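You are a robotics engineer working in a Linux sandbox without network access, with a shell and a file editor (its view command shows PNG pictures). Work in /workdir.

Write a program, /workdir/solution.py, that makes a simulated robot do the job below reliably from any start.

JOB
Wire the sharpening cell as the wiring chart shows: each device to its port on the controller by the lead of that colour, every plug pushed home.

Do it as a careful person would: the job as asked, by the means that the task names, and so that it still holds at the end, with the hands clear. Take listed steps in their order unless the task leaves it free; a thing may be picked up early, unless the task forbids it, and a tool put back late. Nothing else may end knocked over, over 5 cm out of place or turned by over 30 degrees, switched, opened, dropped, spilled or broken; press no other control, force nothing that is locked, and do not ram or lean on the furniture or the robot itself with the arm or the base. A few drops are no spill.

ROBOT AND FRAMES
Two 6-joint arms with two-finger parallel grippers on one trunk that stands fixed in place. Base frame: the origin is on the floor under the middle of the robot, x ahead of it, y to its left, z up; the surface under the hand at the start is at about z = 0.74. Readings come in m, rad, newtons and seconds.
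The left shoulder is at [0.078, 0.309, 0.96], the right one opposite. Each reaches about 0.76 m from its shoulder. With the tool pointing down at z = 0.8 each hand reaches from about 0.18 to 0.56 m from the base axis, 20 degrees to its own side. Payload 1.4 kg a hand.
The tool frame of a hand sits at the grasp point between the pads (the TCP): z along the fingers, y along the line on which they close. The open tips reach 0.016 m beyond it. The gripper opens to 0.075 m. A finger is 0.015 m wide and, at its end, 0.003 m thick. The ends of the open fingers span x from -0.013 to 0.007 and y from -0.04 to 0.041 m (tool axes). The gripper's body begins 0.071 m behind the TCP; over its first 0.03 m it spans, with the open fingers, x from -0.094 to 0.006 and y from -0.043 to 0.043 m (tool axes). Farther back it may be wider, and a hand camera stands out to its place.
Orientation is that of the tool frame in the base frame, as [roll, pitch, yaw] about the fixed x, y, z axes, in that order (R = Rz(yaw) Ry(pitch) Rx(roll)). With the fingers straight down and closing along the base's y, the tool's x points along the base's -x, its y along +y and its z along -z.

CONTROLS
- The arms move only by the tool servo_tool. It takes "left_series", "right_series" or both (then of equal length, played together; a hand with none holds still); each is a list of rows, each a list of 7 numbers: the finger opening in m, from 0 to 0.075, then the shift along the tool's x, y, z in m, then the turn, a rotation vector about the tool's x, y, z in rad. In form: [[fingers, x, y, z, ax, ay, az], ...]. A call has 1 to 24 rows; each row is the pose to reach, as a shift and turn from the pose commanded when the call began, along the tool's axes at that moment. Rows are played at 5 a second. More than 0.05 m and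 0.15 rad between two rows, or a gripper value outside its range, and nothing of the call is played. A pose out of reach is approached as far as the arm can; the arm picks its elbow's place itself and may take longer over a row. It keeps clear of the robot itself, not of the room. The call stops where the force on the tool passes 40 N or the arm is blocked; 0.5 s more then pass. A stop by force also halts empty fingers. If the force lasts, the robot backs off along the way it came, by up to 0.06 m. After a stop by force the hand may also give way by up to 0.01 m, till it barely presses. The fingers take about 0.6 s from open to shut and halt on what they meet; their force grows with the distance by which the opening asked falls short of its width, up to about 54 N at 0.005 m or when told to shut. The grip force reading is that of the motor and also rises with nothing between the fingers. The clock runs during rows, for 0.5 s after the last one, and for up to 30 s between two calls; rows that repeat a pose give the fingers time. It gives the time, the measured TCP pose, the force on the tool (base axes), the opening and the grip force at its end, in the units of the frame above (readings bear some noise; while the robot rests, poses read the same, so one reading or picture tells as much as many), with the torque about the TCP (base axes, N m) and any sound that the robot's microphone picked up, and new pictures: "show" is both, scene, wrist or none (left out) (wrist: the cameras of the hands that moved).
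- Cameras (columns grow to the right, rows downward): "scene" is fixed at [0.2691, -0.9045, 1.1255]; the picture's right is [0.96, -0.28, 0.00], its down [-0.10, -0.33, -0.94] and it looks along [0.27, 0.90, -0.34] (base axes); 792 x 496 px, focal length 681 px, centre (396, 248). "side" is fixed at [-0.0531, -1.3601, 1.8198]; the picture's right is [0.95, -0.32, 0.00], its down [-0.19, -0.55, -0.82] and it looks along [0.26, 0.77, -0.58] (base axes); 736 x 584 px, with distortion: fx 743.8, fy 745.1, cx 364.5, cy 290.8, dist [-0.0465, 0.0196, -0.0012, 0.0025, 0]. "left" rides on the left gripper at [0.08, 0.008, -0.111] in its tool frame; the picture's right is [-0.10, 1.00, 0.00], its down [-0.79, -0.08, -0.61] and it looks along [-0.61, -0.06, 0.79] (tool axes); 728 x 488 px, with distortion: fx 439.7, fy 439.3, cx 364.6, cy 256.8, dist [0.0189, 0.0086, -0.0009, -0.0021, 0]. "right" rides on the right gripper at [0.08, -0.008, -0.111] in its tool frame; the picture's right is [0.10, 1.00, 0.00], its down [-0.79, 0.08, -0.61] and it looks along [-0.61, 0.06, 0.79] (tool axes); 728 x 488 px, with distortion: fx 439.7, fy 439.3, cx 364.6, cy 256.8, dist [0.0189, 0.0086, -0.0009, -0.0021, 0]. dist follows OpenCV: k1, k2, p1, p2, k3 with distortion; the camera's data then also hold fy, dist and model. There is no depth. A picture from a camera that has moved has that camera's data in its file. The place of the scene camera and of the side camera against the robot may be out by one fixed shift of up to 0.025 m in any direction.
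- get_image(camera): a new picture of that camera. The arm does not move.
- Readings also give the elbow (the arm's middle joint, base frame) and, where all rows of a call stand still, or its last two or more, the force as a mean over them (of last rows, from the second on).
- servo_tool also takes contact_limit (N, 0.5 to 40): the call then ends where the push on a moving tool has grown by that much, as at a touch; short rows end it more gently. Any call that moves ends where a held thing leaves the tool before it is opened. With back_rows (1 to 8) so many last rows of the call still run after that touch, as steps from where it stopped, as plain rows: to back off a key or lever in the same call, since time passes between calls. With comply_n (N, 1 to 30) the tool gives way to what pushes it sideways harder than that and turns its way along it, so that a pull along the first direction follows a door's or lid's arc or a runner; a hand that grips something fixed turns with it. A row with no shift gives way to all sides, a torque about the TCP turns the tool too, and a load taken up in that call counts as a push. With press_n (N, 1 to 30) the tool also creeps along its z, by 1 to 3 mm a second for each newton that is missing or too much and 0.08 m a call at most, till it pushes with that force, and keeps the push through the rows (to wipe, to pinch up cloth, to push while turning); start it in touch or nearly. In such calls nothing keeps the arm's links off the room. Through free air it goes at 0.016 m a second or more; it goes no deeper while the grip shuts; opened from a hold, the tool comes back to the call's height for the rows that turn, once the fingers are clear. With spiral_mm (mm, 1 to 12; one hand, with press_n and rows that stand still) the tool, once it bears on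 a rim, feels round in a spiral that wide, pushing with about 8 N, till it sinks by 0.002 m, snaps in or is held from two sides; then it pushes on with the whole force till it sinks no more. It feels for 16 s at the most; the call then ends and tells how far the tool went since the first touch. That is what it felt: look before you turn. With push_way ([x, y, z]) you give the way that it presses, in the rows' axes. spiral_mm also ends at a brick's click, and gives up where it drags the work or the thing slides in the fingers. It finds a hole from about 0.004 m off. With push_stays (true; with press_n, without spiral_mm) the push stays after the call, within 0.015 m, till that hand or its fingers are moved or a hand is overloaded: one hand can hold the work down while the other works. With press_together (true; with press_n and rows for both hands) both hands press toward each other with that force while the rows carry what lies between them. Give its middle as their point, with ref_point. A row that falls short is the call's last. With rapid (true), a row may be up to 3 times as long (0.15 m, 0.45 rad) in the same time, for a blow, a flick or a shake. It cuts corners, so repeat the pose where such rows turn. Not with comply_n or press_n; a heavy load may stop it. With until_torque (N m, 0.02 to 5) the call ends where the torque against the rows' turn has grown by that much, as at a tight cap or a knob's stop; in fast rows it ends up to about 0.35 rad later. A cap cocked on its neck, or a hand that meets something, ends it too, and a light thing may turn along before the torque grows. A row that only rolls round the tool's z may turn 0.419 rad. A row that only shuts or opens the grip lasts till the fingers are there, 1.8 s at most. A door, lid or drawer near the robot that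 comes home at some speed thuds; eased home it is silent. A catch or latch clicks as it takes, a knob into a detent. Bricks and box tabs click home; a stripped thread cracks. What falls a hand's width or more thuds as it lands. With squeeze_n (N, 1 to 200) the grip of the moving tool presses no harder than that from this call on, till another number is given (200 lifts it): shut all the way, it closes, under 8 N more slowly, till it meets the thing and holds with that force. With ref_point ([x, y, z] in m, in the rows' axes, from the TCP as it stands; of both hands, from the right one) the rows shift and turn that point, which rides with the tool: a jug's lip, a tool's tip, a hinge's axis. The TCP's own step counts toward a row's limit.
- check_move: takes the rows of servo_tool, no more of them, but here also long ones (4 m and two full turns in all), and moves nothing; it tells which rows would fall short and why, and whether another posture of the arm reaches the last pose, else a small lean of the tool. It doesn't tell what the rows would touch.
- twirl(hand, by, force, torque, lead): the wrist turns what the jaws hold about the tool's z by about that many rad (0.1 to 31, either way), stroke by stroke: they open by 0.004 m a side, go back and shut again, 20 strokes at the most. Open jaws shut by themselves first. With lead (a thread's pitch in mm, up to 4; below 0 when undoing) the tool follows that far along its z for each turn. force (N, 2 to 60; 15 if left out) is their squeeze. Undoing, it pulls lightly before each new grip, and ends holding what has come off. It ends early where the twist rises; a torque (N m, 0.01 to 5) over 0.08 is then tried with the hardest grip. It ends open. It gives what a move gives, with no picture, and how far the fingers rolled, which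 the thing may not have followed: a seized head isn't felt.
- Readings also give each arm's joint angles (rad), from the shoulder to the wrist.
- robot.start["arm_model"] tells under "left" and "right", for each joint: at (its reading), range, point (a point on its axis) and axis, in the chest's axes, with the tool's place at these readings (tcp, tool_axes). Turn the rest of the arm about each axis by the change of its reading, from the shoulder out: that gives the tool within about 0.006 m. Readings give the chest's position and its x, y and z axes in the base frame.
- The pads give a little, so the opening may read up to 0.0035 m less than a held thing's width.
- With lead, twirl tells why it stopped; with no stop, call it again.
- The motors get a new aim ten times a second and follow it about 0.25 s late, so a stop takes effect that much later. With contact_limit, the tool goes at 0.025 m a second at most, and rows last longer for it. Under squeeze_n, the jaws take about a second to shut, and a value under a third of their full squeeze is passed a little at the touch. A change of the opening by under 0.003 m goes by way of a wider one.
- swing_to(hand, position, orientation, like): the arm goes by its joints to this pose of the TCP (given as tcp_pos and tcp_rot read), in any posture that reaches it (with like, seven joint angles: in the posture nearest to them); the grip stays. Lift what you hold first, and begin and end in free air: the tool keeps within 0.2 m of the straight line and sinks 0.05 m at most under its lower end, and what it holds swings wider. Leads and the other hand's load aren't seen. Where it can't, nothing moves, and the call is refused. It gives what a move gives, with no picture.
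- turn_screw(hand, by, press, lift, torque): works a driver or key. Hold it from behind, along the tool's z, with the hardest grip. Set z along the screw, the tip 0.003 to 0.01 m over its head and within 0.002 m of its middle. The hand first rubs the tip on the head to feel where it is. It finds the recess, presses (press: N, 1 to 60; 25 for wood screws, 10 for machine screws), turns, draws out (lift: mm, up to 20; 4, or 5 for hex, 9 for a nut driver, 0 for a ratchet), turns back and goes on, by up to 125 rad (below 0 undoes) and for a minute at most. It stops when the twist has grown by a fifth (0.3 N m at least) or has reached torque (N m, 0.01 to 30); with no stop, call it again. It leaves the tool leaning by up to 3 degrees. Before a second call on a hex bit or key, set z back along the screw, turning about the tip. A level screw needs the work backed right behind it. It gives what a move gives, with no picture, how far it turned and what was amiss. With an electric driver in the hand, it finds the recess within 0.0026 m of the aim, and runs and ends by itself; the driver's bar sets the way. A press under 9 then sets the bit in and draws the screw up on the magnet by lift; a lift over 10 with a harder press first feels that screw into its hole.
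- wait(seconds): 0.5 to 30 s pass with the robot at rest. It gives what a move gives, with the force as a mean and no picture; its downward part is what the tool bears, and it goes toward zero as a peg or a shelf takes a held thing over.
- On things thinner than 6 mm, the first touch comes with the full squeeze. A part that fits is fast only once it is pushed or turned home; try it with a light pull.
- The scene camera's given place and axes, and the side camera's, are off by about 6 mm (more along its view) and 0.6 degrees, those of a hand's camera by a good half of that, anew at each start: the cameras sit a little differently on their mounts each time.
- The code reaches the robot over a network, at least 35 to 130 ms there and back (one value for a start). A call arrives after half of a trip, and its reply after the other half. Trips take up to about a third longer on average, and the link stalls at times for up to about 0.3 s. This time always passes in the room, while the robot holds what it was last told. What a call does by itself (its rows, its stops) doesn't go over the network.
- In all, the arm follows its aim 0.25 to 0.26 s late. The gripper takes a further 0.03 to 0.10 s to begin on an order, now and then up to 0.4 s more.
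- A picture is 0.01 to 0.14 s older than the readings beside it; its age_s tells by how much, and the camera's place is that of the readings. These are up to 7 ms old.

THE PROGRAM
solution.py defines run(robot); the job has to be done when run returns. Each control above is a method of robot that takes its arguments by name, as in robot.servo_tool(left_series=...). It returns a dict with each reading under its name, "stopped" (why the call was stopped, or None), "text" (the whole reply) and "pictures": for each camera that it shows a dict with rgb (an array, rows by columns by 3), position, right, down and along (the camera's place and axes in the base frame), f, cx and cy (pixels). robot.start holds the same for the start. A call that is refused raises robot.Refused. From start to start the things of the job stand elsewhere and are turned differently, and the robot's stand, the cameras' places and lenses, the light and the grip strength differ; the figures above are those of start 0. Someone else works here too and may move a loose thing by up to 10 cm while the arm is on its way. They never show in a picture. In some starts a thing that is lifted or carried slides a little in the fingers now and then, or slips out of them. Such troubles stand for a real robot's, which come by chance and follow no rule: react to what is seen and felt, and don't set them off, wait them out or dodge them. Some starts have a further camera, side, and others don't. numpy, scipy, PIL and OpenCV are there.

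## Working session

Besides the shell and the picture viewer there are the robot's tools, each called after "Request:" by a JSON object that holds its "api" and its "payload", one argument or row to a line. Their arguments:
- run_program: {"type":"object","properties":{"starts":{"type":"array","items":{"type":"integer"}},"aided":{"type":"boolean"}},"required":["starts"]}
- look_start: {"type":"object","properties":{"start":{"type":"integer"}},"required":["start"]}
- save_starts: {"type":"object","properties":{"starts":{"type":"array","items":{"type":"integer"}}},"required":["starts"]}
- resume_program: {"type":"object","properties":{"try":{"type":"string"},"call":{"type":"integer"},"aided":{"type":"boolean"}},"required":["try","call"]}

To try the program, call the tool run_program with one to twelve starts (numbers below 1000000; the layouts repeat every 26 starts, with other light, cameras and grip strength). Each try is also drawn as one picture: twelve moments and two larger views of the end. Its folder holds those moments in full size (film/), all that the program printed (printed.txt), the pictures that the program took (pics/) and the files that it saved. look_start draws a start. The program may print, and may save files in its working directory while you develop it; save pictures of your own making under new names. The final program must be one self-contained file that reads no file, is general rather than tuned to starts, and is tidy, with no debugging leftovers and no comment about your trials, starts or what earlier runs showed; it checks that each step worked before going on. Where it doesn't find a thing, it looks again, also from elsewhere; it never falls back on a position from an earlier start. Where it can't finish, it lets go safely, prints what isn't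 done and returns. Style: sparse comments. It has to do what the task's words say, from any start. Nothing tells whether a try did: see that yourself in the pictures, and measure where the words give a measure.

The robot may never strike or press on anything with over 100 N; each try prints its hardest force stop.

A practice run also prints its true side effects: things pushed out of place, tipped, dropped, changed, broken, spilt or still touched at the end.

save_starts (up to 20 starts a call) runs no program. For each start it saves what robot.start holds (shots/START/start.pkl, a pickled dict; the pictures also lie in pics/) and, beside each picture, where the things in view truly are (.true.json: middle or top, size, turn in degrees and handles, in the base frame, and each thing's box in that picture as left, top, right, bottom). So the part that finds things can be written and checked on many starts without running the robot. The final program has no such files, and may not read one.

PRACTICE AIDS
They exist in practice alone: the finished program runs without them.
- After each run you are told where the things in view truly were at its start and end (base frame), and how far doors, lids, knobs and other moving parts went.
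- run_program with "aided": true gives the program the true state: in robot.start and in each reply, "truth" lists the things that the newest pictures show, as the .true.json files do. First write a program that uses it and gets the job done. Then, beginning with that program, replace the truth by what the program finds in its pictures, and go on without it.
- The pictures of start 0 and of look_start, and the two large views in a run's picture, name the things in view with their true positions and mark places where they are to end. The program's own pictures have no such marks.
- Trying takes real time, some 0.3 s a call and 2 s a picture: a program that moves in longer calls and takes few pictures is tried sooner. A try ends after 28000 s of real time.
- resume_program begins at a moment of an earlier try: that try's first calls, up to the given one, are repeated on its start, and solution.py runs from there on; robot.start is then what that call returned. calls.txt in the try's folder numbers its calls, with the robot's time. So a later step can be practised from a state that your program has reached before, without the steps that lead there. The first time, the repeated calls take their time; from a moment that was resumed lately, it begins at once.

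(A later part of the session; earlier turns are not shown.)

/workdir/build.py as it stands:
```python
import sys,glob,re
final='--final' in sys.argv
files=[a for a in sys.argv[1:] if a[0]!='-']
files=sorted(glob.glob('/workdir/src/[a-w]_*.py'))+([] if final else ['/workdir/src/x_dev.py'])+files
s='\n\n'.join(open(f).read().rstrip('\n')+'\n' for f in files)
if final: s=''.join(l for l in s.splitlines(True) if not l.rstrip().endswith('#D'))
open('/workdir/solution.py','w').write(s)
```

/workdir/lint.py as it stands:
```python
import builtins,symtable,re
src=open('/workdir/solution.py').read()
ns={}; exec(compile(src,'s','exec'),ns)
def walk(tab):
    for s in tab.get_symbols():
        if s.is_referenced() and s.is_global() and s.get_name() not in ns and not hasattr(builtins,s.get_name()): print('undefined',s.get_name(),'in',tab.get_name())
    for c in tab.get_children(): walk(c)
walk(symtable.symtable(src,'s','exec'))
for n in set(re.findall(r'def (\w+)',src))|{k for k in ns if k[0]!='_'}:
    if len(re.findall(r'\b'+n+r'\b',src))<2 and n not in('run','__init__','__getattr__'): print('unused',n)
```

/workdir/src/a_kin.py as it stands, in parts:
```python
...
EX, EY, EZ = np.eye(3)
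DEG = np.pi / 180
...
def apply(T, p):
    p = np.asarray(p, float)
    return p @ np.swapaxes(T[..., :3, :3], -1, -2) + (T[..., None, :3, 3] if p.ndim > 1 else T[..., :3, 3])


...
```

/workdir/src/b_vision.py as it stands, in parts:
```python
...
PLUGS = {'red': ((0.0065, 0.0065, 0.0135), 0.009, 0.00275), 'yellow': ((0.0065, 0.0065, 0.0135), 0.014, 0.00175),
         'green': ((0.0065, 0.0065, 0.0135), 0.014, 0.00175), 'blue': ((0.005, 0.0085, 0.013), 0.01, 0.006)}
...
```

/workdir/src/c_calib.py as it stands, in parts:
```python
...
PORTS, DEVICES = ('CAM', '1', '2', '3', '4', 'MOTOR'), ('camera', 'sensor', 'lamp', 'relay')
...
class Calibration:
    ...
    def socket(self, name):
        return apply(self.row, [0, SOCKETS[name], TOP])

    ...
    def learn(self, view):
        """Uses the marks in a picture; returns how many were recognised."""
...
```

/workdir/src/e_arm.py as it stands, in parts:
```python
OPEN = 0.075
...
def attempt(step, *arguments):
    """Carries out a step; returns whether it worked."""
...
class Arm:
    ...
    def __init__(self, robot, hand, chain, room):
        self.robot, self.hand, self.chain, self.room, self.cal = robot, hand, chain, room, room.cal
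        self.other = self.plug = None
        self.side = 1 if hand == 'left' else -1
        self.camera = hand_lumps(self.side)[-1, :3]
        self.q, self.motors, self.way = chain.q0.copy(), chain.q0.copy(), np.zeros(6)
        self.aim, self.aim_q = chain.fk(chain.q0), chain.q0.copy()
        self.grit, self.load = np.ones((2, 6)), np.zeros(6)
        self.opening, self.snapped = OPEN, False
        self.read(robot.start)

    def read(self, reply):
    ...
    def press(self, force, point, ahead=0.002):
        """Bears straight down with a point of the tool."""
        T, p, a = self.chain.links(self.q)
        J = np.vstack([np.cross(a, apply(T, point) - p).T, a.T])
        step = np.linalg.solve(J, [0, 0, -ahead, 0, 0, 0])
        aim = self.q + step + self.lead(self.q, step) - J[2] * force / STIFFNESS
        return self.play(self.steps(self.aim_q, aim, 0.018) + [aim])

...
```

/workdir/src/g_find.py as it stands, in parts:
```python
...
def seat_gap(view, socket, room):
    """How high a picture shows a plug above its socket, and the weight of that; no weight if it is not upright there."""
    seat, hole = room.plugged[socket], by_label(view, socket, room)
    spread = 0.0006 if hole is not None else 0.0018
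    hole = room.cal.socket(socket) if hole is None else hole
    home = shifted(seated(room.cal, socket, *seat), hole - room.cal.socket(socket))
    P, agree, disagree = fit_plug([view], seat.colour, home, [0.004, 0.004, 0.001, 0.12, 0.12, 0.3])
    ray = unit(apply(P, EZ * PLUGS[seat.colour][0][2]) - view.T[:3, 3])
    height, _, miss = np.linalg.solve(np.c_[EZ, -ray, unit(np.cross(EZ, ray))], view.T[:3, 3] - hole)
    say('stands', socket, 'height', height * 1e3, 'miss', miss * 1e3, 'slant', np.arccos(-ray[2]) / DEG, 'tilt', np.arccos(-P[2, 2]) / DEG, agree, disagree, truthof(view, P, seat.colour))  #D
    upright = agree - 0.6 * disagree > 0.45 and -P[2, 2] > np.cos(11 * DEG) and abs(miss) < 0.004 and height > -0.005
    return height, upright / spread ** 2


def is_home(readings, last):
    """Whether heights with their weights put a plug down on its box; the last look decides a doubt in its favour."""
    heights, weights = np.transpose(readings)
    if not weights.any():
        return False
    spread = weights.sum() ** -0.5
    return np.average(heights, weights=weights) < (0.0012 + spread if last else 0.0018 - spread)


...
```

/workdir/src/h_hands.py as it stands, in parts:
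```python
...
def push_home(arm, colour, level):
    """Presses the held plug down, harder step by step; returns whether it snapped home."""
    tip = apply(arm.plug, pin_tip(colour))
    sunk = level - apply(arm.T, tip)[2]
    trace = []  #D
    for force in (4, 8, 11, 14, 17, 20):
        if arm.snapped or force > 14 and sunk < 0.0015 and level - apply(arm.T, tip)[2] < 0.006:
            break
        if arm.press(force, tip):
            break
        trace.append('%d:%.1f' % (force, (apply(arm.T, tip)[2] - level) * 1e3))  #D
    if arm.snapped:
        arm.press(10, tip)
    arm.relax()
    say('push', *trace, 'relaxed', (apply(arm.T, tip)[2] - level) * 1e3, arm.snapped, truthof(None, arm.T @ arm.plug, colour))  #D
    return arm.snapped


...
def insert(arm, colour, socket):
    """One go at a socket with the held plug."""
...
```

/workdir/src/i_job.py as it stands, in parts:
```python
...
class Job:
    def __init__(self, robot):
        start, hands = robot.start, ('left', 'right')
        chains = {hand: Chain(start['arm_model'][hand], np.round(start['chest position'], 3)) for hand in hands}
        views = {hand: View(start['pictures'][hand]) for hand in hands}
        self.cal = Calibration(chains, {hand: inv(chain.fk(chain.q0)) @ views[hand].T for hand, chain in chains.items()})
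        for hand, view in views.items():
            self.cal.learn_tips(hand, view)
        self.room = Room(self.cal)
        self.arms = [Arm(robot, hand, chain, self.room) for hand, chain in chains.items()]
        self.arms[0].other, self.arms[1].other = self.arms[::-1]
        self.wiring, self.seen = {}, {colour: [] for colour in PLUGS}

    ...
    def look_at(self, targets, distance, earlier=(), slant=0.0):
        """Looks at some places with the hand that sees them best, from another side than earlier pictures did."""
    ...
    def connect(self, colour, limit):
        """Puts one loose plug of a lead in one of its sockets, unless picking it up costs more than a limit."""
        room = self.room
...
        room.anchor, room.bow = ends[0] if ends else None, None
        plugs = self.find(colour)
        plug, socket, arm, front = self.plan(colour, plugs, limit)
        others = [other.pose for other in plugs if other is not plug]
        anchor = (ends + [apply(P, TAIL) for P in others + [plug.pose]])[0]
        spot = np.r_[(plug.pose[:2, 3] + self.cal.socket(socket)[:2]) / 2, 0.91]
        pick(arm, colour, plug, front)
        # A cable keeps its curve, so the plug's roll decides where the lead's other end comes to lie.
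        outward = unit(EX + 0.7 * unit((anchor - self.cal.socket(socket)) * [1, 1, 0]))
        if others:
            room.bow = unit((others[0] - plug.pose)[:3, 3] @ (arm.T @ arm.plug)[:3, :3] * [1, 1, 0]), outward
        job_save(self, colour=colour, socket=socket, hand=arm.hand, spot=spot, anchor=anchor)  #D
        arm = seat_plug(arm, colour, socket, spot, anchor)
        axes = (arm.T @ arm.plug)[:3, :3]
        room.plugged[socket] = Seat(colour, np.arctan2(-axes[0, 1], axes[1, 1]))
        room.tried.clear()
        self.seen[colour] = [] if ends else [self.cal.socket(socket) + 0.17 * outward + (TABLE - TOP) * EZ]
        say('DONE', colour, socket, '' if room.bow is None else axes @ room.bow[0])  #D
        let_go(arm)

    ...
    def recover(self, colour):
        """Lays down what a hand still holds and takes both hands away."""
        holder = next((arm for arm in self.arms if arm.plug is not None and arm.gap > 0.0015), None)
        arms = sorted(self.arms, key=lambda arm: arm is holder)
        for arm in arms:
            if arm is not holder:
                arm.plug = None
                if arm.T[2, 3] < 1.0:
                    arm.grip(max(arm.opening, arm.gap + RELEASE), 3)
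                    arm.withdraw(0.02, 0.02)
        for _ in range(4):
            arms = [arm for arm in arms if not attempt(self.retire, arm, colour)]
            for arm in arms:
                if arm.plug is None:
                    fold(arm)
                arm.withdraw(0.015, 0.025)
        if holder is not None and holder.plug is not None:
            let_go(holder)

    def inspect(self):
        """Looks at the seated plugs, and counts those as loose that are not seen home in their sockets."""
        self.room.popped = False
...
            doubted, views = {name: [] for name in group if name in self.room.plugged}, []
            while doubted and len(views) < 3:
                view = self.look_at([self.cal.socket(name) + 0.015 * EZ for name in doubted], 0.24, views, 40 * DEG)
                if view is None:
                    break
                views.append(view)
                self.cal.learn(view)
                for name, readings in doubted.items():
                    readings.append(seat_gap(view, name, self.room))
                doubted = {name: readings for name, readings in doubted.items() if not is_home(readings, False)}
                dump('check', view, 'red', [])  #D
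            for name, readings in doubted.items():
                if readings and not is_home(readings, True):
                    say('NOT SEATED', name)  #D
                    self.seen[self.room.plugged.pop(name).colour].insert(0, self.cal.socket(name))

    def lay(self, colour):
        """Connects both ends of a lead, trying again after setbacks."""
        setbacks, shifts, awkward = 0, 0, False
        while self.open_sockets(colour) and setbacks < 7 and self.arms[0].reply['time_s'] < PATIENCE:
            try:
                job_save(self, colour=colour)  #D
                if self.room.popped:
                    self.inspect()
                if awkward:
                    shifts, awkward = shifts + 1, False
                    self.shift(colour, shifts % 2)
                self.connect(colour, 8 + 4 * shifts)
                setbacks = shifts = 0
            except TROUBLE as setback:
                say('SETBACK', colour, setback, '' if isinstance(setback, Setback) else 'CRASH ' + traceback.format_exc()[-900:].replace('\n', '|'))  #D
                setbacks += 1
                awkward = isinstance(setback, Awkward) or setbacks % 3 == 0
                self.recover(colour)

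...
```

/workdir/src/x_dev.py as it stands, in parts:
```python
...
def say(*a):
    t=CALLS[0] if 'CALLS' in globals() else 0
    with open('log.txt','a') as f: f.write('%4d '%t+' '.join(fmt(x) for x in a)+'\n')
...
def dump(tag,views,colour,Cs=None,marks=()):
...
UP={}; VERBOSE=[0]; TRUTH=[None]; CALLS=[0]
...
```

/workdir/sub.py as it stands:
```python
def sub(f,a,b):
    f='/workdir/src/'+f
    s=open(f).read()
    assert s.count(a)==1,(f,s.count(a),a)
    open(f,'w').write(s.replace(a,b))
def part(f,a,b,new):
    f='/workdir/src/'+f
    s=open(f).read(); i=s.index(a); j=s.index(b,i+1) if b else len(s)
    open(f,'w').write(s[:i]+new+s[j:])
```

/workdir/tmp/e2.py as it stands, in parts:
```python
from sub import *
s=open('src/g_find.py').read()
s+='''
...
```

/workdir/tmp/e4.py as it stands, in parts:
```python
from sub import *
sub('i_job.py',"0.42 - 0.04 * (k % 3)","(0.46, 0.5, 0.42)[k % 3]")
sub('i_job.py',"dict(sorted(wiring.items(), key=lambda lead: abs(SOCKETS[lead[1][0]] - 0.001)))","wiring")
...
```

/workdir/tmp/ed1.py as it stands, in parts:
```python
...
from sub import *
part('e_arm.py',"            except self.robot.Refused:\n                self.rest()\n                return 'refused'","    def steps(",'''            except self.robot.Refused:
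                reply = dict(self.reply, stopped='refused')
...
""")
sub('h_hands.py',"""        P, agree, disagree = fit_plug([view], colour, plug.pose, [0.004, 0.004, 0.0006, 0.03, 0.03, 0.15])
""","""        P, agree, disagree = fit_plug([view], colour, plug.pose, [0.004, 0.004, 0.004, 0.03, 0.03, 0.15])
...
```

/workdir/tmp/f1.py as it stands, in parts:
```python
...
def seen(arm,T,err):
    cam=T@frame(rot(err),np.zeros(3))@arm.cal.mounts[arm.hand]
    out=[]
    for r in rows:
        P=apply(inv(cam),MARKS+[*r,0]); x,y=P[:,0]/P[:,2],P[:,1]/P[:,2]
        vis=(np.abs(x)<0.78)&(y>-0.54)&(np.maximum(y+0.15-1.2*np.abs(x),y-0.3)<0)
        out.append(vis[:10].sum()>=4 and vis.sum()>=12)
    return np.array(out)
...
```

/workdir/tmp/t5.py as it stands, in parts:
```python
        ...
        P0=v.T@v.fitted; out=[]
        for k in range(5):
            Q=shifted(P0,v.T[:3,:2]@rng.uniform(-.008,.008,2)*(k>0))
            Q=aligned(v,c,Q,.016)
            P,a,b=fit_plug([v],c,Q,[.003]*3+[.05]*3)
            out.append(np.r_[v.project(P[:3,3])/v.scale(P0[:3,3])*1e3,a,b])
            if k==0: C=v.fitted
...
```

```bash
cd /workdir && cat > tmp/h5.py <<'E'
import re,glob,collections,numpy as np
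R=[]
for f in sorted(glob.glob('runs/039_*/log.txt')+glob.glob('runs/04*_*/log.txt')):
    L=open(f).read().split('\n')
    for i,l in enumerate(L):
        m=re.search(r'push (.*?) relaxed (\S+) True',l)
        if not m or not m[1].strip(): continue
        tr=[tuple(map(float,x.split(':'))) for x in m[1].split()]
        if len(tr)<2: continue
        d=[x for x in L[i:i+6] if 'DONE' in x][0].split(); call=int(l.split()[0])
        ups=[x.split() for x in L[max(i-8,0):i+14] if ' UP '+d[2][0] in x and int(x.split()[0])<call+6]
        at=[u for u in ups if int(u[0])<=call]
        R.append((d[2][0],tr[-1][0],tr[-2][1]-tr[-1][1],int(ups[-1][4]) if ups else None,f[5:-8],call,[(int(u[0])-call,int(u[4]),int(u[6])) for u in ups][-4:]))
for c in 'rgyb':
    print(c,np.percentile([r[2] for r in R if r[0]==c],[0,2,5,10,25,50,100]).round(1))
for r in sorted(R,key=lambda r:r[2]):
    if r[2]<3.05 or (r[3] or 0)>0: print(r[0],r[1],round(r[2],1),r[4][:3]+r[4][9:],r[6])
E
python3 tmp/h5.py
```

```text
r [1.  2.2 2.6 3.4 4.2 4.6 9.4]
g [2.  2.4 2.5 3.1 4.4 4.8 6.9]
y [1.6 2.5 2.9 4.  4.4 4.8 6.5]
b [1.6 2.  2.6 3.5 4.2 4.6 5.9]
r 20.0 1.0 03941 [(-6, 4, 11), (-4, 1, 11)]
b 11.0 1.6 03956 [(-4, 2, 2), (-3, 0, 2)]
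y 20.0 1.6 0431015 []
y 11.0 1.7 04178 [(-6, 6, 1), (-5, 5, 1), (-4, 1, 1), (-3, 0, 1)]
r 14.0 1.9 04185 [(-5, 4, 2), (-4, 3, 2), (-3, 1, 2), (0, 3, 2)]
b 11.0 1.9 04048 [(-5, 4, 11), (-4, 2, 11), (-3, 1, 11)]
b 11.0 1.9 0421012 []
g 11.0 2.0 0421011 []
b 11.0 2.0 0431019 []
g 14.0 2.1 041119 [(-6, 5, 2), (-5, 4, 2), (-4, 1, 2), (-3, 0, 2)]
b 11.0 2.1 03942 [(-4, 2, 0), (-3, 0, 1)]
r 14.0 2.1 04180 [(-5, 4, 2), (-4, 3, 2), (-3, 1, 2), (1, 2, 5)]
b 20.0 2.2 03945 [(-3, 1, 5)]
r 11.0 2.2 04049 [(-4, 2, 2), (-3, 0, 2)]
r 14.0 2.3 04185 [(-27, 2, 2), (-22, 4, 2), (-4, 3, 2), (-3, 2, 2)]
g 11.0 2.3 04185 [(-6, 6, 1), (-5, 5, 1), (-4, 1, 1), (-3, 0, 1)]
b 11.0 2.3 04185 [(-4, 2, 1), (-3, 0, 1)]
y 14.0 2.4 0421009 []
r 11.0 2.4 0431024 []
g 14.0 2.5 03939 [(-6, 6, 3), (-5, 5, 3), (-4, 1, 3), (-3, 0, 3)]
g 14.0 2.5 04048 [(-6, 6, 4), (-5, 5, 4), (-4, 1, 4), (-3, 0, 4)]
g 11.0 2.5 04179 [(-5, 5, 2), (-4, 1, 1), (-3, 0, 1)]
g 11.0 2.5 0421004 []
g 11.0 2.5 0431024 []
r 11.0 2.5 03961 [(-4, 2, 0), (-3, 0, 0)]
r 11.0 2.6 03939 [(-4, 2, 1), (-3, 0, 1)]
y 11.0 2.6 0421007 []
b 11.0 2.6 0431022 []
y 11.0 2.6 04184 [(-5, 6, 1), (-4, 2, 2), (-3, 0, 2)]
g 11.0 2.7 04067 [(-8, 6, 4), (-7, 5, 4), (-6, 4, 4), (-5, 0, 4)]
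r 17.0 2.8 03945 [(-5, 4, 5), (-4, 2, 5), (-3, 0, 5), (1, 2, 4)]
r 11.0 2.8 0421003 []
g 11.0 2.8 0431018 []
r 11.0 2.8 03940 [(-4, 2, 1), (-3, 0, 1)]
b 20.0 2.8 04186 [(-1, 0, 1)]
y 11.0 2.9 03943 [(-5, 6, 2), (-4, 2, 2), (-3, 0, 2)]
g 14.0 2.9 0431014 []
y 14.0 2.9 0431017 []
g 11.0 2.9 0431023 []
b 14.0 3.4 04072 [(-4, 4, 10), (-3, 1, 10)]
b 11.0 3.5 03941 [(-4, 4, 7), (-3, 1, 7)]
g 14.0 3.8 04183 [(-6, 6, 0), (-5, 5, 0), (-4, 4, 1), (-3, 1, 1)]
b 11.0 3.8 04067 [(-4, 4, 6), (-3, 1, 6)]
b 11.0 3.8 04048 [(-4, 4, 4), (-3, 1, 4)]
b 11.0 4.0 04185 [(-4, 4, 7), (-3, 1, 7)]
b 11.0 4.2 04065 [(-3, 1, 8)]
b 11.0 4.4 03947 [(-3, 1, 4)]
b 11.0 4.6 03943 [(-4, 4, 3), (-3, 0, 3), (3, 2, 14)]
b 11.0 4.9 03939 [(-3, 1, 5)]
```

```bash
cd /workdir && cat > tmp/e5.py <<'E'
from sub import *
sub('h_hands.py',"""    sunk = level - apply(arm.T, tip)[2]
    trace = []  #D
    for force in (4, 8, 11, 14, 17, 20):
        if arm.snapped or force > 14 and sunk < 0.0015 and level - apply(arm.T, tip)[2] < 0.006:
            break
        if arm.press(force, tip):
            break
""","""    depths, arm.springy = [level - apply(arm.T, tip)[2]], False
    trace = []  #D
    for force in (4, 8, 11, 14, 17, 20):
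        if arm.snapped or force > 14 and depths[0] < 0.0015 and depths[-1] < 0.006 or arm.press(force, tip):
            break
        depths.append(level - apply(arm.T, tip)[2])
        # A plug that goes home hard and without a jump may have a cable under it.
        arm.springy = arm.snapped and force >= 14 and depths[-1] - depths[-2] < 0.0024
""")
sub('e_arm.py',"self.opening, self.snapped = OPEN, False","self.opening, self.snapped, self.springy = OPEN, False, False")
sub('i_job.py',"self.wiring, self.seen = {}, {colour: [] for colour in PLUGS}","self.wiring, self.springy, self.seen = {}, {}, {colour: [] for colour in PLUGS}")
sub('i_job.py',"        room.tried.clear()\n","        self.springy[socket] = arm.springy\n        room.tried.clear()\n")
part('i_job.py',"    def inspect(self):","    def lay(self, colour):",'''    def inspect(self, strict=False):
        """Counts those plugs as loose that are not seen home in their sockets and, if strict, those that felt springy."""
        self.room.popped = False
        for group in (DEVICES[:2], PORTS, DEVICES[2:]):
            readings, views = {name: [] for name in group if name in self.room.plugged}, []
            doubted = list(readings)
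            while doubted and len(views) < 4:
                view = self.look_at([self.cal.socket(name) + 0.015 * EZ for name in doubted], 0.24, views, 40 * DEG)
                if view is None:
                    break
                views.append(view)
                self.cal.learn(view)
                for name in doubted:
                    readings[name].append(seat_gap(view, name, self.room))
                doubted = [name for name in doubted if not is_home(readings[name], False)]
                dump('check', view, 'red', [])  #D
            for name, heights in readings.items():
                if strict and self.springy[name] or heights and name in doubted and not is_home(heights, True):
                    say('NOT SEATED', name, 'springy' * self.springy[name])  #D
                    self.seen[self.room.plugged.pop(name).colour].insert(0, self.cal.socket(name))

''')
sub('i_job.py',"""        for _ in range(4):
            for colour in order:
                attempt(self.lay, colour)
            attempt(self.inspect)
""","""        for k in range(5):
            for colour in order:
                attempt(self.lay, colour)
            attempt(self.inspect, k < 2)
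""")
sub('g_find.py',"    spread = 0.0006 if hole is not None else 0.0018\n","    spread = 0.0006 if hole is not None else 0.0022\n")
sub('g_find.py',"    return height, upright / spread ** 2\n","    return height, upright / (spread + 0.002 * disagree) ** 2\n")
sub('g_find.py',"else 0.0018 - spread)","else 0.0022 - 2.5 * spread)")
E
PYTHONPATH=$PYTHONPATH:. python3 tmp/e5.py; cat sub.py; grep -n -A3 "def inspect\|def lay" src/i_job.py | cut -c1-100; python3 build.py; python3 lint.py | grep -v "in top"
cat > tmp/h6.py <<'E'
import re,glob,collections
C=collections.defaultdict(lambda:[0,0])
for f in sorted(glob.glob('runs/04[23]_*/log.txt')):
    lab=0; S=collections.defaultdict(list)
    for l in open(f):
        w=l.split()
        if len(w)<2: continue
        if w[1]=='label': lab=float(w[3])
        if w[1]=='stands': C[w[2]][lab>.5]+=1; S[w[2]].append((float(w[4]),lab>.5,float(w[11])-.6*float(w[12])>.45)); lab=0
        if w[1]=='NOT': print(f[5:-8],w[0],w[3],[(round(a,1),int(b),int(c)) for a,b,c in S[w[3]][-3:]])
print(dict(C))
E
python3 tmp/h6.py
```

```text
def sub(f,a,b):
    f='/workdir/src/'+f
    s=open(f).read()
    assert s.count(a)==1,(f,s.count(a),a)
    open(f,'w').write(s.replace(a,b))
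def part(f,a,b,new):
    f='/workdir/src/'+f
    s=open(f).read(); i=s.index(a); j=s.index(b,i+1) if b else len(s)
    open(f,'w').write(s[:i]+new+s[j:])
257:    def inspect(self, strict=False):
258-        """Counts those plugs as loose that are not seen home in their sockets and, if strict, t
259-        self.room.popped = False
260-        for group in (DEVICES[:2], PORTS, DEVICES[2:]):
--
278:    def lay(self, colour):
279-        """Connects both ends of a lead, trying again after setbacks."""
280-        setbacks, shifts, awkward = 0, 0, False
281-        while self.open_sockets(colour) and setbacks < 7 and self.arms[0].reply['time_s'] < PATI
unused job_load
unused NUM
unused LOG
042_start1004 1004 MOTOR [(0.9, 1, 0), (2.1, 1, 0), (0.1, 1, 0)]
042_start1005 128 CAM [(-1.4, 0, 0), (-13.5, 0, 0), (0.2, 0, 0)]
042_start1009 1115 2 [(1.7, 1, 1), (1.4, 1, 1), (1.8, 1, 1)]
042_start1009 1115 3 [(0.3, 1, 0), (-0.1, 1, 0), (0.1, 1, 0)]
043_start1014 796 MOTOR [(4.2, 1, 1), (2.6, 1, 1), (7.0, 0, 1)]
043_start1015 1032 CAM [(-2.2, 1, 0), (4.5, 1, 0), (6.0, 1, 0)]
043_start1017 859 CAM [(1.8, 1, 1), (0.2, 1, 1), (0.5, 1, 1)]
043_start1020 805 2 [(-10.8, 1, 0), (6.8, 1, 0), (13.2, 1, 0)]
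{'camera': [0, 33], 'sensor': [0, 31], 'CAM': [3, 37], '2': [0, 36], '3': [0, 35], 'MOTOR': [1, 37], 'lamp': [0, 36], 'relay': [0, 32]}
```

```bash
cd /workdir && python3 build.py && python3 lint.py | grep -v "in top" | head -20; wc -l src/*.py solution.py; ls runs | tail -3
```

```text
unused LOG
unused job_load
unused NUM
   170 src/a_kin.py
   291 src/b_vision.py
   196 src/c_calib.py
   114 src/d_room.py
   347 src/e_arm.py
   266 src/f_plan.py
   329 src/g_find.py
   418 src/h_hands.py
   324 src/i_job.py
    94 src/x_dev.py
  2566 solution.py
  5115 total
043_start1022
043_start1023
043_start1024
```

```bash
cd /workdir && cat src/i_job.py
```

```text
# For the right or left hand: places from which to look for the controller, then poses in the row's frame.
FIRST_LOOKS = [(0.33, 0.05, 0.97, 10), (0.27, 0.14, 1.0, 10), (0.25, 0.0, 0.97, -5), (0.38, 0.0, 0.97, 10),
               (0.25, -0.04, 0.97, 10), (0.3, 0.08, 0.97, 0), (0.36, 0.14, 0.97, 10), (0.42, 0.08, 0.97, 10)]
LATER_LOOKS = [(0.02, 0.0, 0.9, -25, 25, 0), (-0.03, -0.04, 0.93, -30, 10, -20), (0.0, 0.05, 0.88, 10, 15, 15),
               (0.0, 0.14, 0.95, -60, 0, 0), (-0.03, 0.28, 0.94, 0, 10, 0)]
PATIENCE = 5000
AROUND = np.array([[1, 0, 0], [0, 1, 0], [-1, 0, 0], [0, -1, 0]])
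# Where to look for a lost plug, from the middle between its lead's sockets.
SEARCH = np.array([[0.17, 0, 0], [0.2, 0.17, 0], [0.2, -0.17, 0], [0, 0.08, 0], [0, -0.08, 0], [0.05, 0.3, 0],
                   [0.05, -0.3, 0]]) + (TABLE - TOP) * EZ


def distinct(places):
    kept = []
    for place in places:
        if all(norm(place - other) > 0.04 for other in kept):
            kept.append(place)
    return kept


class Job:
    def __init__(self, robot):
        start, hands = robot.start, ('left', 'right')
        chains = {hand: Chain(start['arm_model'][hand], np.round(start['chest position'], 3)) for hand in hands}
        views = {hand: View(start['pictures'][hand]) for hand in hands}
        self.cal = Calibration(chains, {hand: inv(chain.fk(chain.q0)) @ views[hand].T for hand, chain in chains.items()})
        for hand, view in views.items():
            self.cal.learn_tips(hand, view)
        self.room = Room(self.cal)
        self.arms = [Arm(robot, hand, chain, self.room) for hand, chain in chains.items()]
        self.arms[0].other, self.arms[1].other = self.arms[::-1]
        self.wiring, self.springy, self.seen = {}, {}, {colour: [] for colour in PLUGS}

    def study(self, arm, T):
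        """Calibrates an arm on a picture from a pose; returns how many marks it showed."""
        if not attempt(arm.travel, T):
            return 0
        view = arm.look()
        self.cal.learn_tips(arm.hand, view)
        count = self.cal.learn(view)
        if count:
            note_labels(view, self.room)
        dump('survey', view, 'red', [])  #D
        return count

    def survey(self):
        """Finds the row of boxes and calibrates both arms on it."""
        for arm in self.arms:
            park(arm)
        for arm in self.arms[::-1]:
            if not any(self.study(arm, frame(attitude(-20 * DEG * arm.side, lean * DEG), [x, y * arm.side, z]))
                       for x, y, z, lean in FIRST_LOOKS):
                raise Setback('the controller was not found')
            for x, y, z, yaw, lean, side in LATER_LOOKS:
                ahead, aside = grid((0, 0.03, -0.03), (0, 0.04, 0.08, 0.12, 0.16))
                places = np.c_[x + ahead, (y + aside) * arm.side, z + 0 * aside]
                poses = frame(attitude(arm.side * yaw * DEG, lean * DEG, arm.side * side * DEG), apply(self.cal.row, places))
                q = arm.postures(poses)
                cost = effort(arm, q) + 20 * np.hypot(ahead, aside)
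                cost[arm.clearance(np.nan_to_num(q)) < 0.015] = np.inf
                if np.isfinite(cost.min()):
                    self.study(arm, poses[cost.argmin()])
            park(arm)
        say('survey', self.cal.place, list(self.cal.tips), len(self.cal.sights))  #D

    def look_at(self, targets, distance, earlier=(), slant=0.0):
        """Looks at some places with the hand that sees them best, from another side than earlier pictures did."""
        centre = np.mean(targets, axis=0)
        earlier = [view for view in earlier if view.inside(view.project(centre), 20)]
        shun = [unit(centre - view.T[:3, 3]) for view in earlier]
        for _ in range(3):
            options = []
            for arm in self.arms:
                cost, T = viewpoint(arm, np.array(targets), distance, shun, slant)
                options.append((cost + sum(view.hand != arm.hand for view in earlier[-1:]) + apart(arm.T, T)[0], arm, T))
            cost, arm, T = cheapest(options)
            if not np.isfinite(cost):
                break
            attempt(park, arm.other)
            if attempt(arm.travel, T):
                fold(arm)
                return arm.look()
            shun.append(unit(centre - apply(T, arm.camera)))
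        return None

    def learn_wiring(self):
        """Reads the chart until two pictures agree on every lead; after five looks one clear picture will do."""
        targets = on_chart(self.cal, *grid(np.linspace(-0.18, 0.15, 5), (0.13, 0.19, 0.245)))
        views, readings = [], Counter()
        for k in range(10):
            view = self.look_at(targets, (0.46, 0.5, 0.42)[k % 3], views[-2:], 65 * DEG)
            if view is not None:
                views.append(view)
                readings.update(read_chart(view, self.cal).items())
                dump('chart', view, 'red', [])  #D
                say('chart', view.hand, view.T[:3, 3], sorted(readings.values()))  #D
            wiring = {colour: ends for (colour, ends), count in readings.most_common()[::-1] if count > (k < 5)}
            if len(set(sum(wiring.values(), ()))) == 2 * len(PLUGS):
                self.wiring = wiring
                say('wiring', self.wiring)  #D
                return
        raise Setback('the wiring chart could not be read')

    def order(self):
        """Looks over the table; returns the leads' colours: those that lie on others first, then by the inner ports."""
        above = set()
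        for side in (-1, 1):
            targets = [apply(self.cal.row, [x, side * y, TABLE]) for x in (0.14, 0.23, 0.32) for y in (0, 0.17, 0.34)]
            view = self.look_at(targets, 0.4)
            if view is not None:
                dump('over', view, 'red', [])  #D
                above |= overlaps(view, self.room)
                for colour, places in self.seen.items():
                    places += [view.on_level(uv, TABLE + 0.006) for uv in blobs(view, colour, self.room)]
        order, left = [], sorted(self.wiring, key=lambda colour: (abs(SOCKETS[self.wiring[colour][0]]), colour))
        while left:
            order.append(min(left, key=lambda colour: sum((other, colour) in above for other in left)))
            left.remove(order[-1])
        say('order', order, above, {c: len(distinct(p)) for c, p in self.seen.items()})  #D
        return order

    def open_sockets(self, colour):
        return [name for name in self.wiring[colour] if name not in self.room.plugged]

    def middle(self, colour):
        return np.mean([self.cal.socket(name) for name in self.wiring[colour]], axis=0)

    def find(self, colour):
        """A lead's loose plugs."""
        count = len(self.open_sockets(colour))
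        seen = distinct(self.seen[colour])
        search = seen[count:] + list(self.middle(colour) + SEARCH)
        targets = seen[:count] or [search.pop(0)]
        views, plugs, hints, chased = [], [], [], []
        for k in range(12):
            spread = 0.025 if hints or count == 2 else 0.07
            view = self.look_at([place + spread * way for place in targets for way in AROUND], 0.27, views)
            if view is not None:
                views.append(view)
                hints = find_plugs(views, colour, self.room, plugs)
                dump('find', view, colour, [inv(view.T) @ plug.pose for plug in plugs])  #D
                say('find', colour, k, view.hand, [fmt(plug.pose[:3, 3]) for plug in plugs], len(hints), truths(colour))  #D
            if len(plugs) >= count or plugs and k >= 2:
                break
            chased += targets
            hints = [place for place in hints if sum(norm(place - other) < 0.04 for other in chased) < 3]
            targets = distinct(hints + (targets if hints and k == 0 else []))[:count - len(plugs)]
            if not targets and view is not None:
                targets = [place for place in cable_end(view, colour, self.room, self.middle(colour))
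                           if all(norm(place - other) > 0.06 for other in chased)]
            if not targets and not search:
                break
            targets = targets or [search.pop(0)]
        self.seen[colour] = [plug.pose[:3, 3] for plug in plugs]
        if not plugs:
            raise Awkward('no loose %s plug is in sight' % colour)
        return plugs

    def plan(self, colour, plugs, limit):
        """Which plug goes to which socket, which arm picks it up, and whether by its front."""
        sockets, (grips, costs) = self.open_sockets(colour), rear_grips(colour)
        fits = {(arm, name): min((insertion(arm, name, colour, grips)[0] + costs).min(), 15)
                for arm in self.arms for name in sockets}
        options = []
        for plug, arm, front in product(plugs, self.arms, (True, False)):
            cost = picking(arm, plug, colour, front)[0]
            # The port comes first: nothing tall stands by it that the cable could wind round.
            options += [(cost + fits[arm.other if front else arm, name] + 6 * (name != self.wiring[colour][0])
                         + 18 * abs(plug.pose[1, 3] - self.cal.socket(name)[1]), plug, name, arm, front)
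                        for name in sockets if cost < limit]
            say('  option', plug.pose[:3, 3], arm.hand, front, cost, [round(fits[arm.other if front else arm, name], 1) for name in sockets])  #D
        if not options:
            raise Awkward('the %s plug lies badly for the hands' % colour)
        cost, plug, socket, arm, front = cheapest(options)  #D
        say('plan', colour, socket, cost, plug.pose[:3, 3], plug.pose[:3, 2], arm.hand, 'front' if front else 'rear')  #D
        return cheapest(options)[1:]

    def connect(self, colour, limit):
        """Puts one loose plug of a lead in one of its sockets, unless picking it up costs more than a limit."""
        room = self.room
        ends = [self.cal.socket(name) + 0.06 * EZ for name in self.wiring[colour] if name in room.plugged]
        room.anchor, room.bow = ends[0] if ends else None, None
        plugs = self.find(colour)
        plug, socket, arm, front = self.plan(colour, plugs, limit)
        others = [other.pose for other in plugs if other is not plug]
        anchor = (ends + [apply(P, TAIL) for P in others + [plug.pose]])[0]
        spot = np.r_[(plug.pose[:2, 3] + self.cal.socket(socket)[:2]) / 2, 0.91]
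        pick(arm, colour, plug, front)
        # A cable keeps its curve, so the plug's roll decides where the lead's other end comes to lie.
        outward = unit(EX + 0.7 * unit((anchor - self.cal.socket(socket)) * [1, 1, 0]))
        if others:
            room.bow = unit((others[0] - plug.pose)[:3, 3] @ (arm.T @ arm.plug)[:3, :3] * [1, 1, 0]), outward
        job_save(self, colour=colour, socket=socket, hand=arm.hand, spot=spot, anchor=anchor)  #D
        arm = seat_plug(arm, colour, socket, spot, anchor)
        axes = (arm.T @ arm.plug)[:3, :3]
        room.plugged[socket] = Seat(colour, np.arctan2(-axes[0, 1], axes[1, 1]))
        self.springy[socket] = arm.springy
        room.tried.clear()
        self.seen[colour] = [] if ends else [self.cal.socket(socket) + 0.17 * outward + (TABLE - TOP) * EZ]
        say('DONE', colour, socket, '' if room.bow is None else axes @ room.bow[0])  #D
        let_go(arm)

    def places_for(self, colour, others=()):
        seen = [place for other, places in self.seen.items() if other != colour for place in places]
        return free_places(self.middle(colour), seen + list(others))

    def shift(self, colour, behind):
        """Moves a lead's loose plug out into the open by its cable; a lost one is sought before or behind the boxes."""
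        seated = [self.cal.socket(name) - 0.04 * EX for name in self.wiring[colour] if behind and name in self.room.plugged]
        centre = (self.seen[colour] + seated + [self.middle(colour) + SEARCH[0] / 2])[0]
        views, cable = [], []
        for k in range(7):
            views += filter(None, [self.look_at(centre + np.vstack([0.08 * AROUND, 0.01 * AROUND]), 0.3, views, min(k, 1) * 0.5)])
            dump('tow', views[-1], colour, [])  #D
            if len(views) > 3:
                cable = lead_points(views, colour, self.room, centre)
                if (np.linalg.norm(cable - centre, axis=1) < 0.08).sum() > 100:
                    break
        if len(cable) < 20:
            raise Setback('the %s cable is not in sight' % colour)
        others = np.vstack([lead_points(views, other, self.room, centre) for other in PLUGS if other != colour])
        plug = centre if self.seen[colour] else max(cable, key=lambda point: norm(point - self.middle(colour)))
        for _ in range(2):
            cost, T, arm = cheapest([(*towing(arm, cable, others, plug), arm) for arm in self.arms])
            say('shift', colour, plug, len(views), len(cable), len(others), cost)  #D
            if cost < 30 and attempt(catch, arm, T):
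                tow(arm, plug, *self.places_for(colour, others))
                self.seen[colour] = [plug + (arm.T - T)[:3, 3] * [1, 1, 0], *self.seen[colour][1:], plug]
                return
        raise Setback('the %s cable is out of reach' % colour)

    def retire(self, arm, colour):
        if arm.plug is not None:
            lay_down(arm, colour, *self.places_for(colour))
            self.seen[colour].insert(0, np.r_[arm.T[:2, 3], TABLE])
        park(arm)

    def recover(self, colour):
        """Lays down what a hand still holds and takes both hands away."""
        holder = next((arm for arm in self.arms if arm.plug is not None and arm.gap > 0.0015), None)
        arms = sorted(self.arms, key=lambda arm: arm is holder)
        for arm in arms:
            if arm is not holder:
                arm.plug = None
                if arm.T[2, 3] < 1.0:
                    arm.grip(max(arm.opening, arm.gap + RELEASE), 3)
                    arm.withdraw(0.02, 0.02)
        for _ in range(4):
            arms = [arm for arm in arms if not attempt(self.retire, arm, colour)]
            for arm in arms:
                if arm.plug is None:
                    fold(arm)
                arm.withdraw(0.015, 0.025)
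        if holder is not None and holder.plug is not None:
            let_go(holder)

    def inspect(self, strict=False):
        """Counts those plugs as loose that are not seen home in their sockets and, if strict, those that felt springy."""
        self.room.popped = False
        for group in (DEVICES[:2], PORTS, DEVICES[2:]):
            readings, views = {name: [] for name in group if name in self.room.plugged}, []
            doubted = list(readings)
            while doubted and len(views) < 4:
                view = self.look_at([self.cal.socket(name) + 0.015 * EZ for name in doubted], 0.24, views, 40 * DEG)
                if view is None:
                    break
                views.append(view)
                self.cal.learn(view)
                for name in doubted:
                    readings[name].append(seat_gap(view, name, self.room))
                doubted = [name for name in doubted if not is_home(readings[name], False)]
                dump('check', view, 'red', [])  #D
            for name, heights in readings.items():
                if strict and self.springy[name] or heights and name in doubted and not is_home(heights, True):
                    say('NOT SEATED', name, 'springy' * self.springy[name])  #D
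                    self.seen[self.room.plugged.pop(name).colour].insert(0, self.cal.socket(name))

    def lay(self, colour):
        """Connects both ends of a lead, trying again after setbacks."""
        setbacks, shifts, awkward = 0, 0, False
        while self.open_sockets(colour) and setbacks < 7 and self.arms[0].reply['time_s'] < PATIENCE:
            try:
                job_save(self, colour=colour)  #D
                if self.room.popped:
                    self.inspect()
                if awkward:
                    shifts, awkward = shifts + 1, False
                    self.shift(colour, shifts % 2)
                self.connect(colour, 8 + 4 * shifts)
                setbacks = shifts = 0
            except TROUBLE as setback:
                say('SETBACK', colour, setback, '' if isinstance(setback, Setback) else 'CRASH ' + traceback.format_exc()[-900:].replace('\n', '|'))  #D
                setbacks += 1
                awkward = isinstance(setback, Awkward) or setbacks % 3 == 0
                self.recover(colour)

    def wire(self):
        self.survey()
        self.learn_wiring()
        order = self.order()
        for k in range(5):
            for colour in order:
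                attempt(self.lay, colour)
            attempt(self.inspect, k < 2)
            if not any(self.open_sockets(colour) for colour in order):
                break


def run(robot):
    robot = Spy(robot)  #D
    job = Job(robot)
    try:
        job.wire()
    except TROUBLE as trouble:
        print('Stopped early: %s.' % trouble)
    attempt(job.recover, None)
    missing = [(colour, socket) for colour in job.wiring for socket in job.open_sockets(colour)]
    for colour, socket in missing:
        print('Not done: the %s lead is not plugged into socket "%s".' % (colour, socket))
    if not job.wiring:
        print('Not done: no lead is plugged in.')
    elif not missing:
        print('All four leads are plugged in.')
    say('END', TIMES)  #D
```

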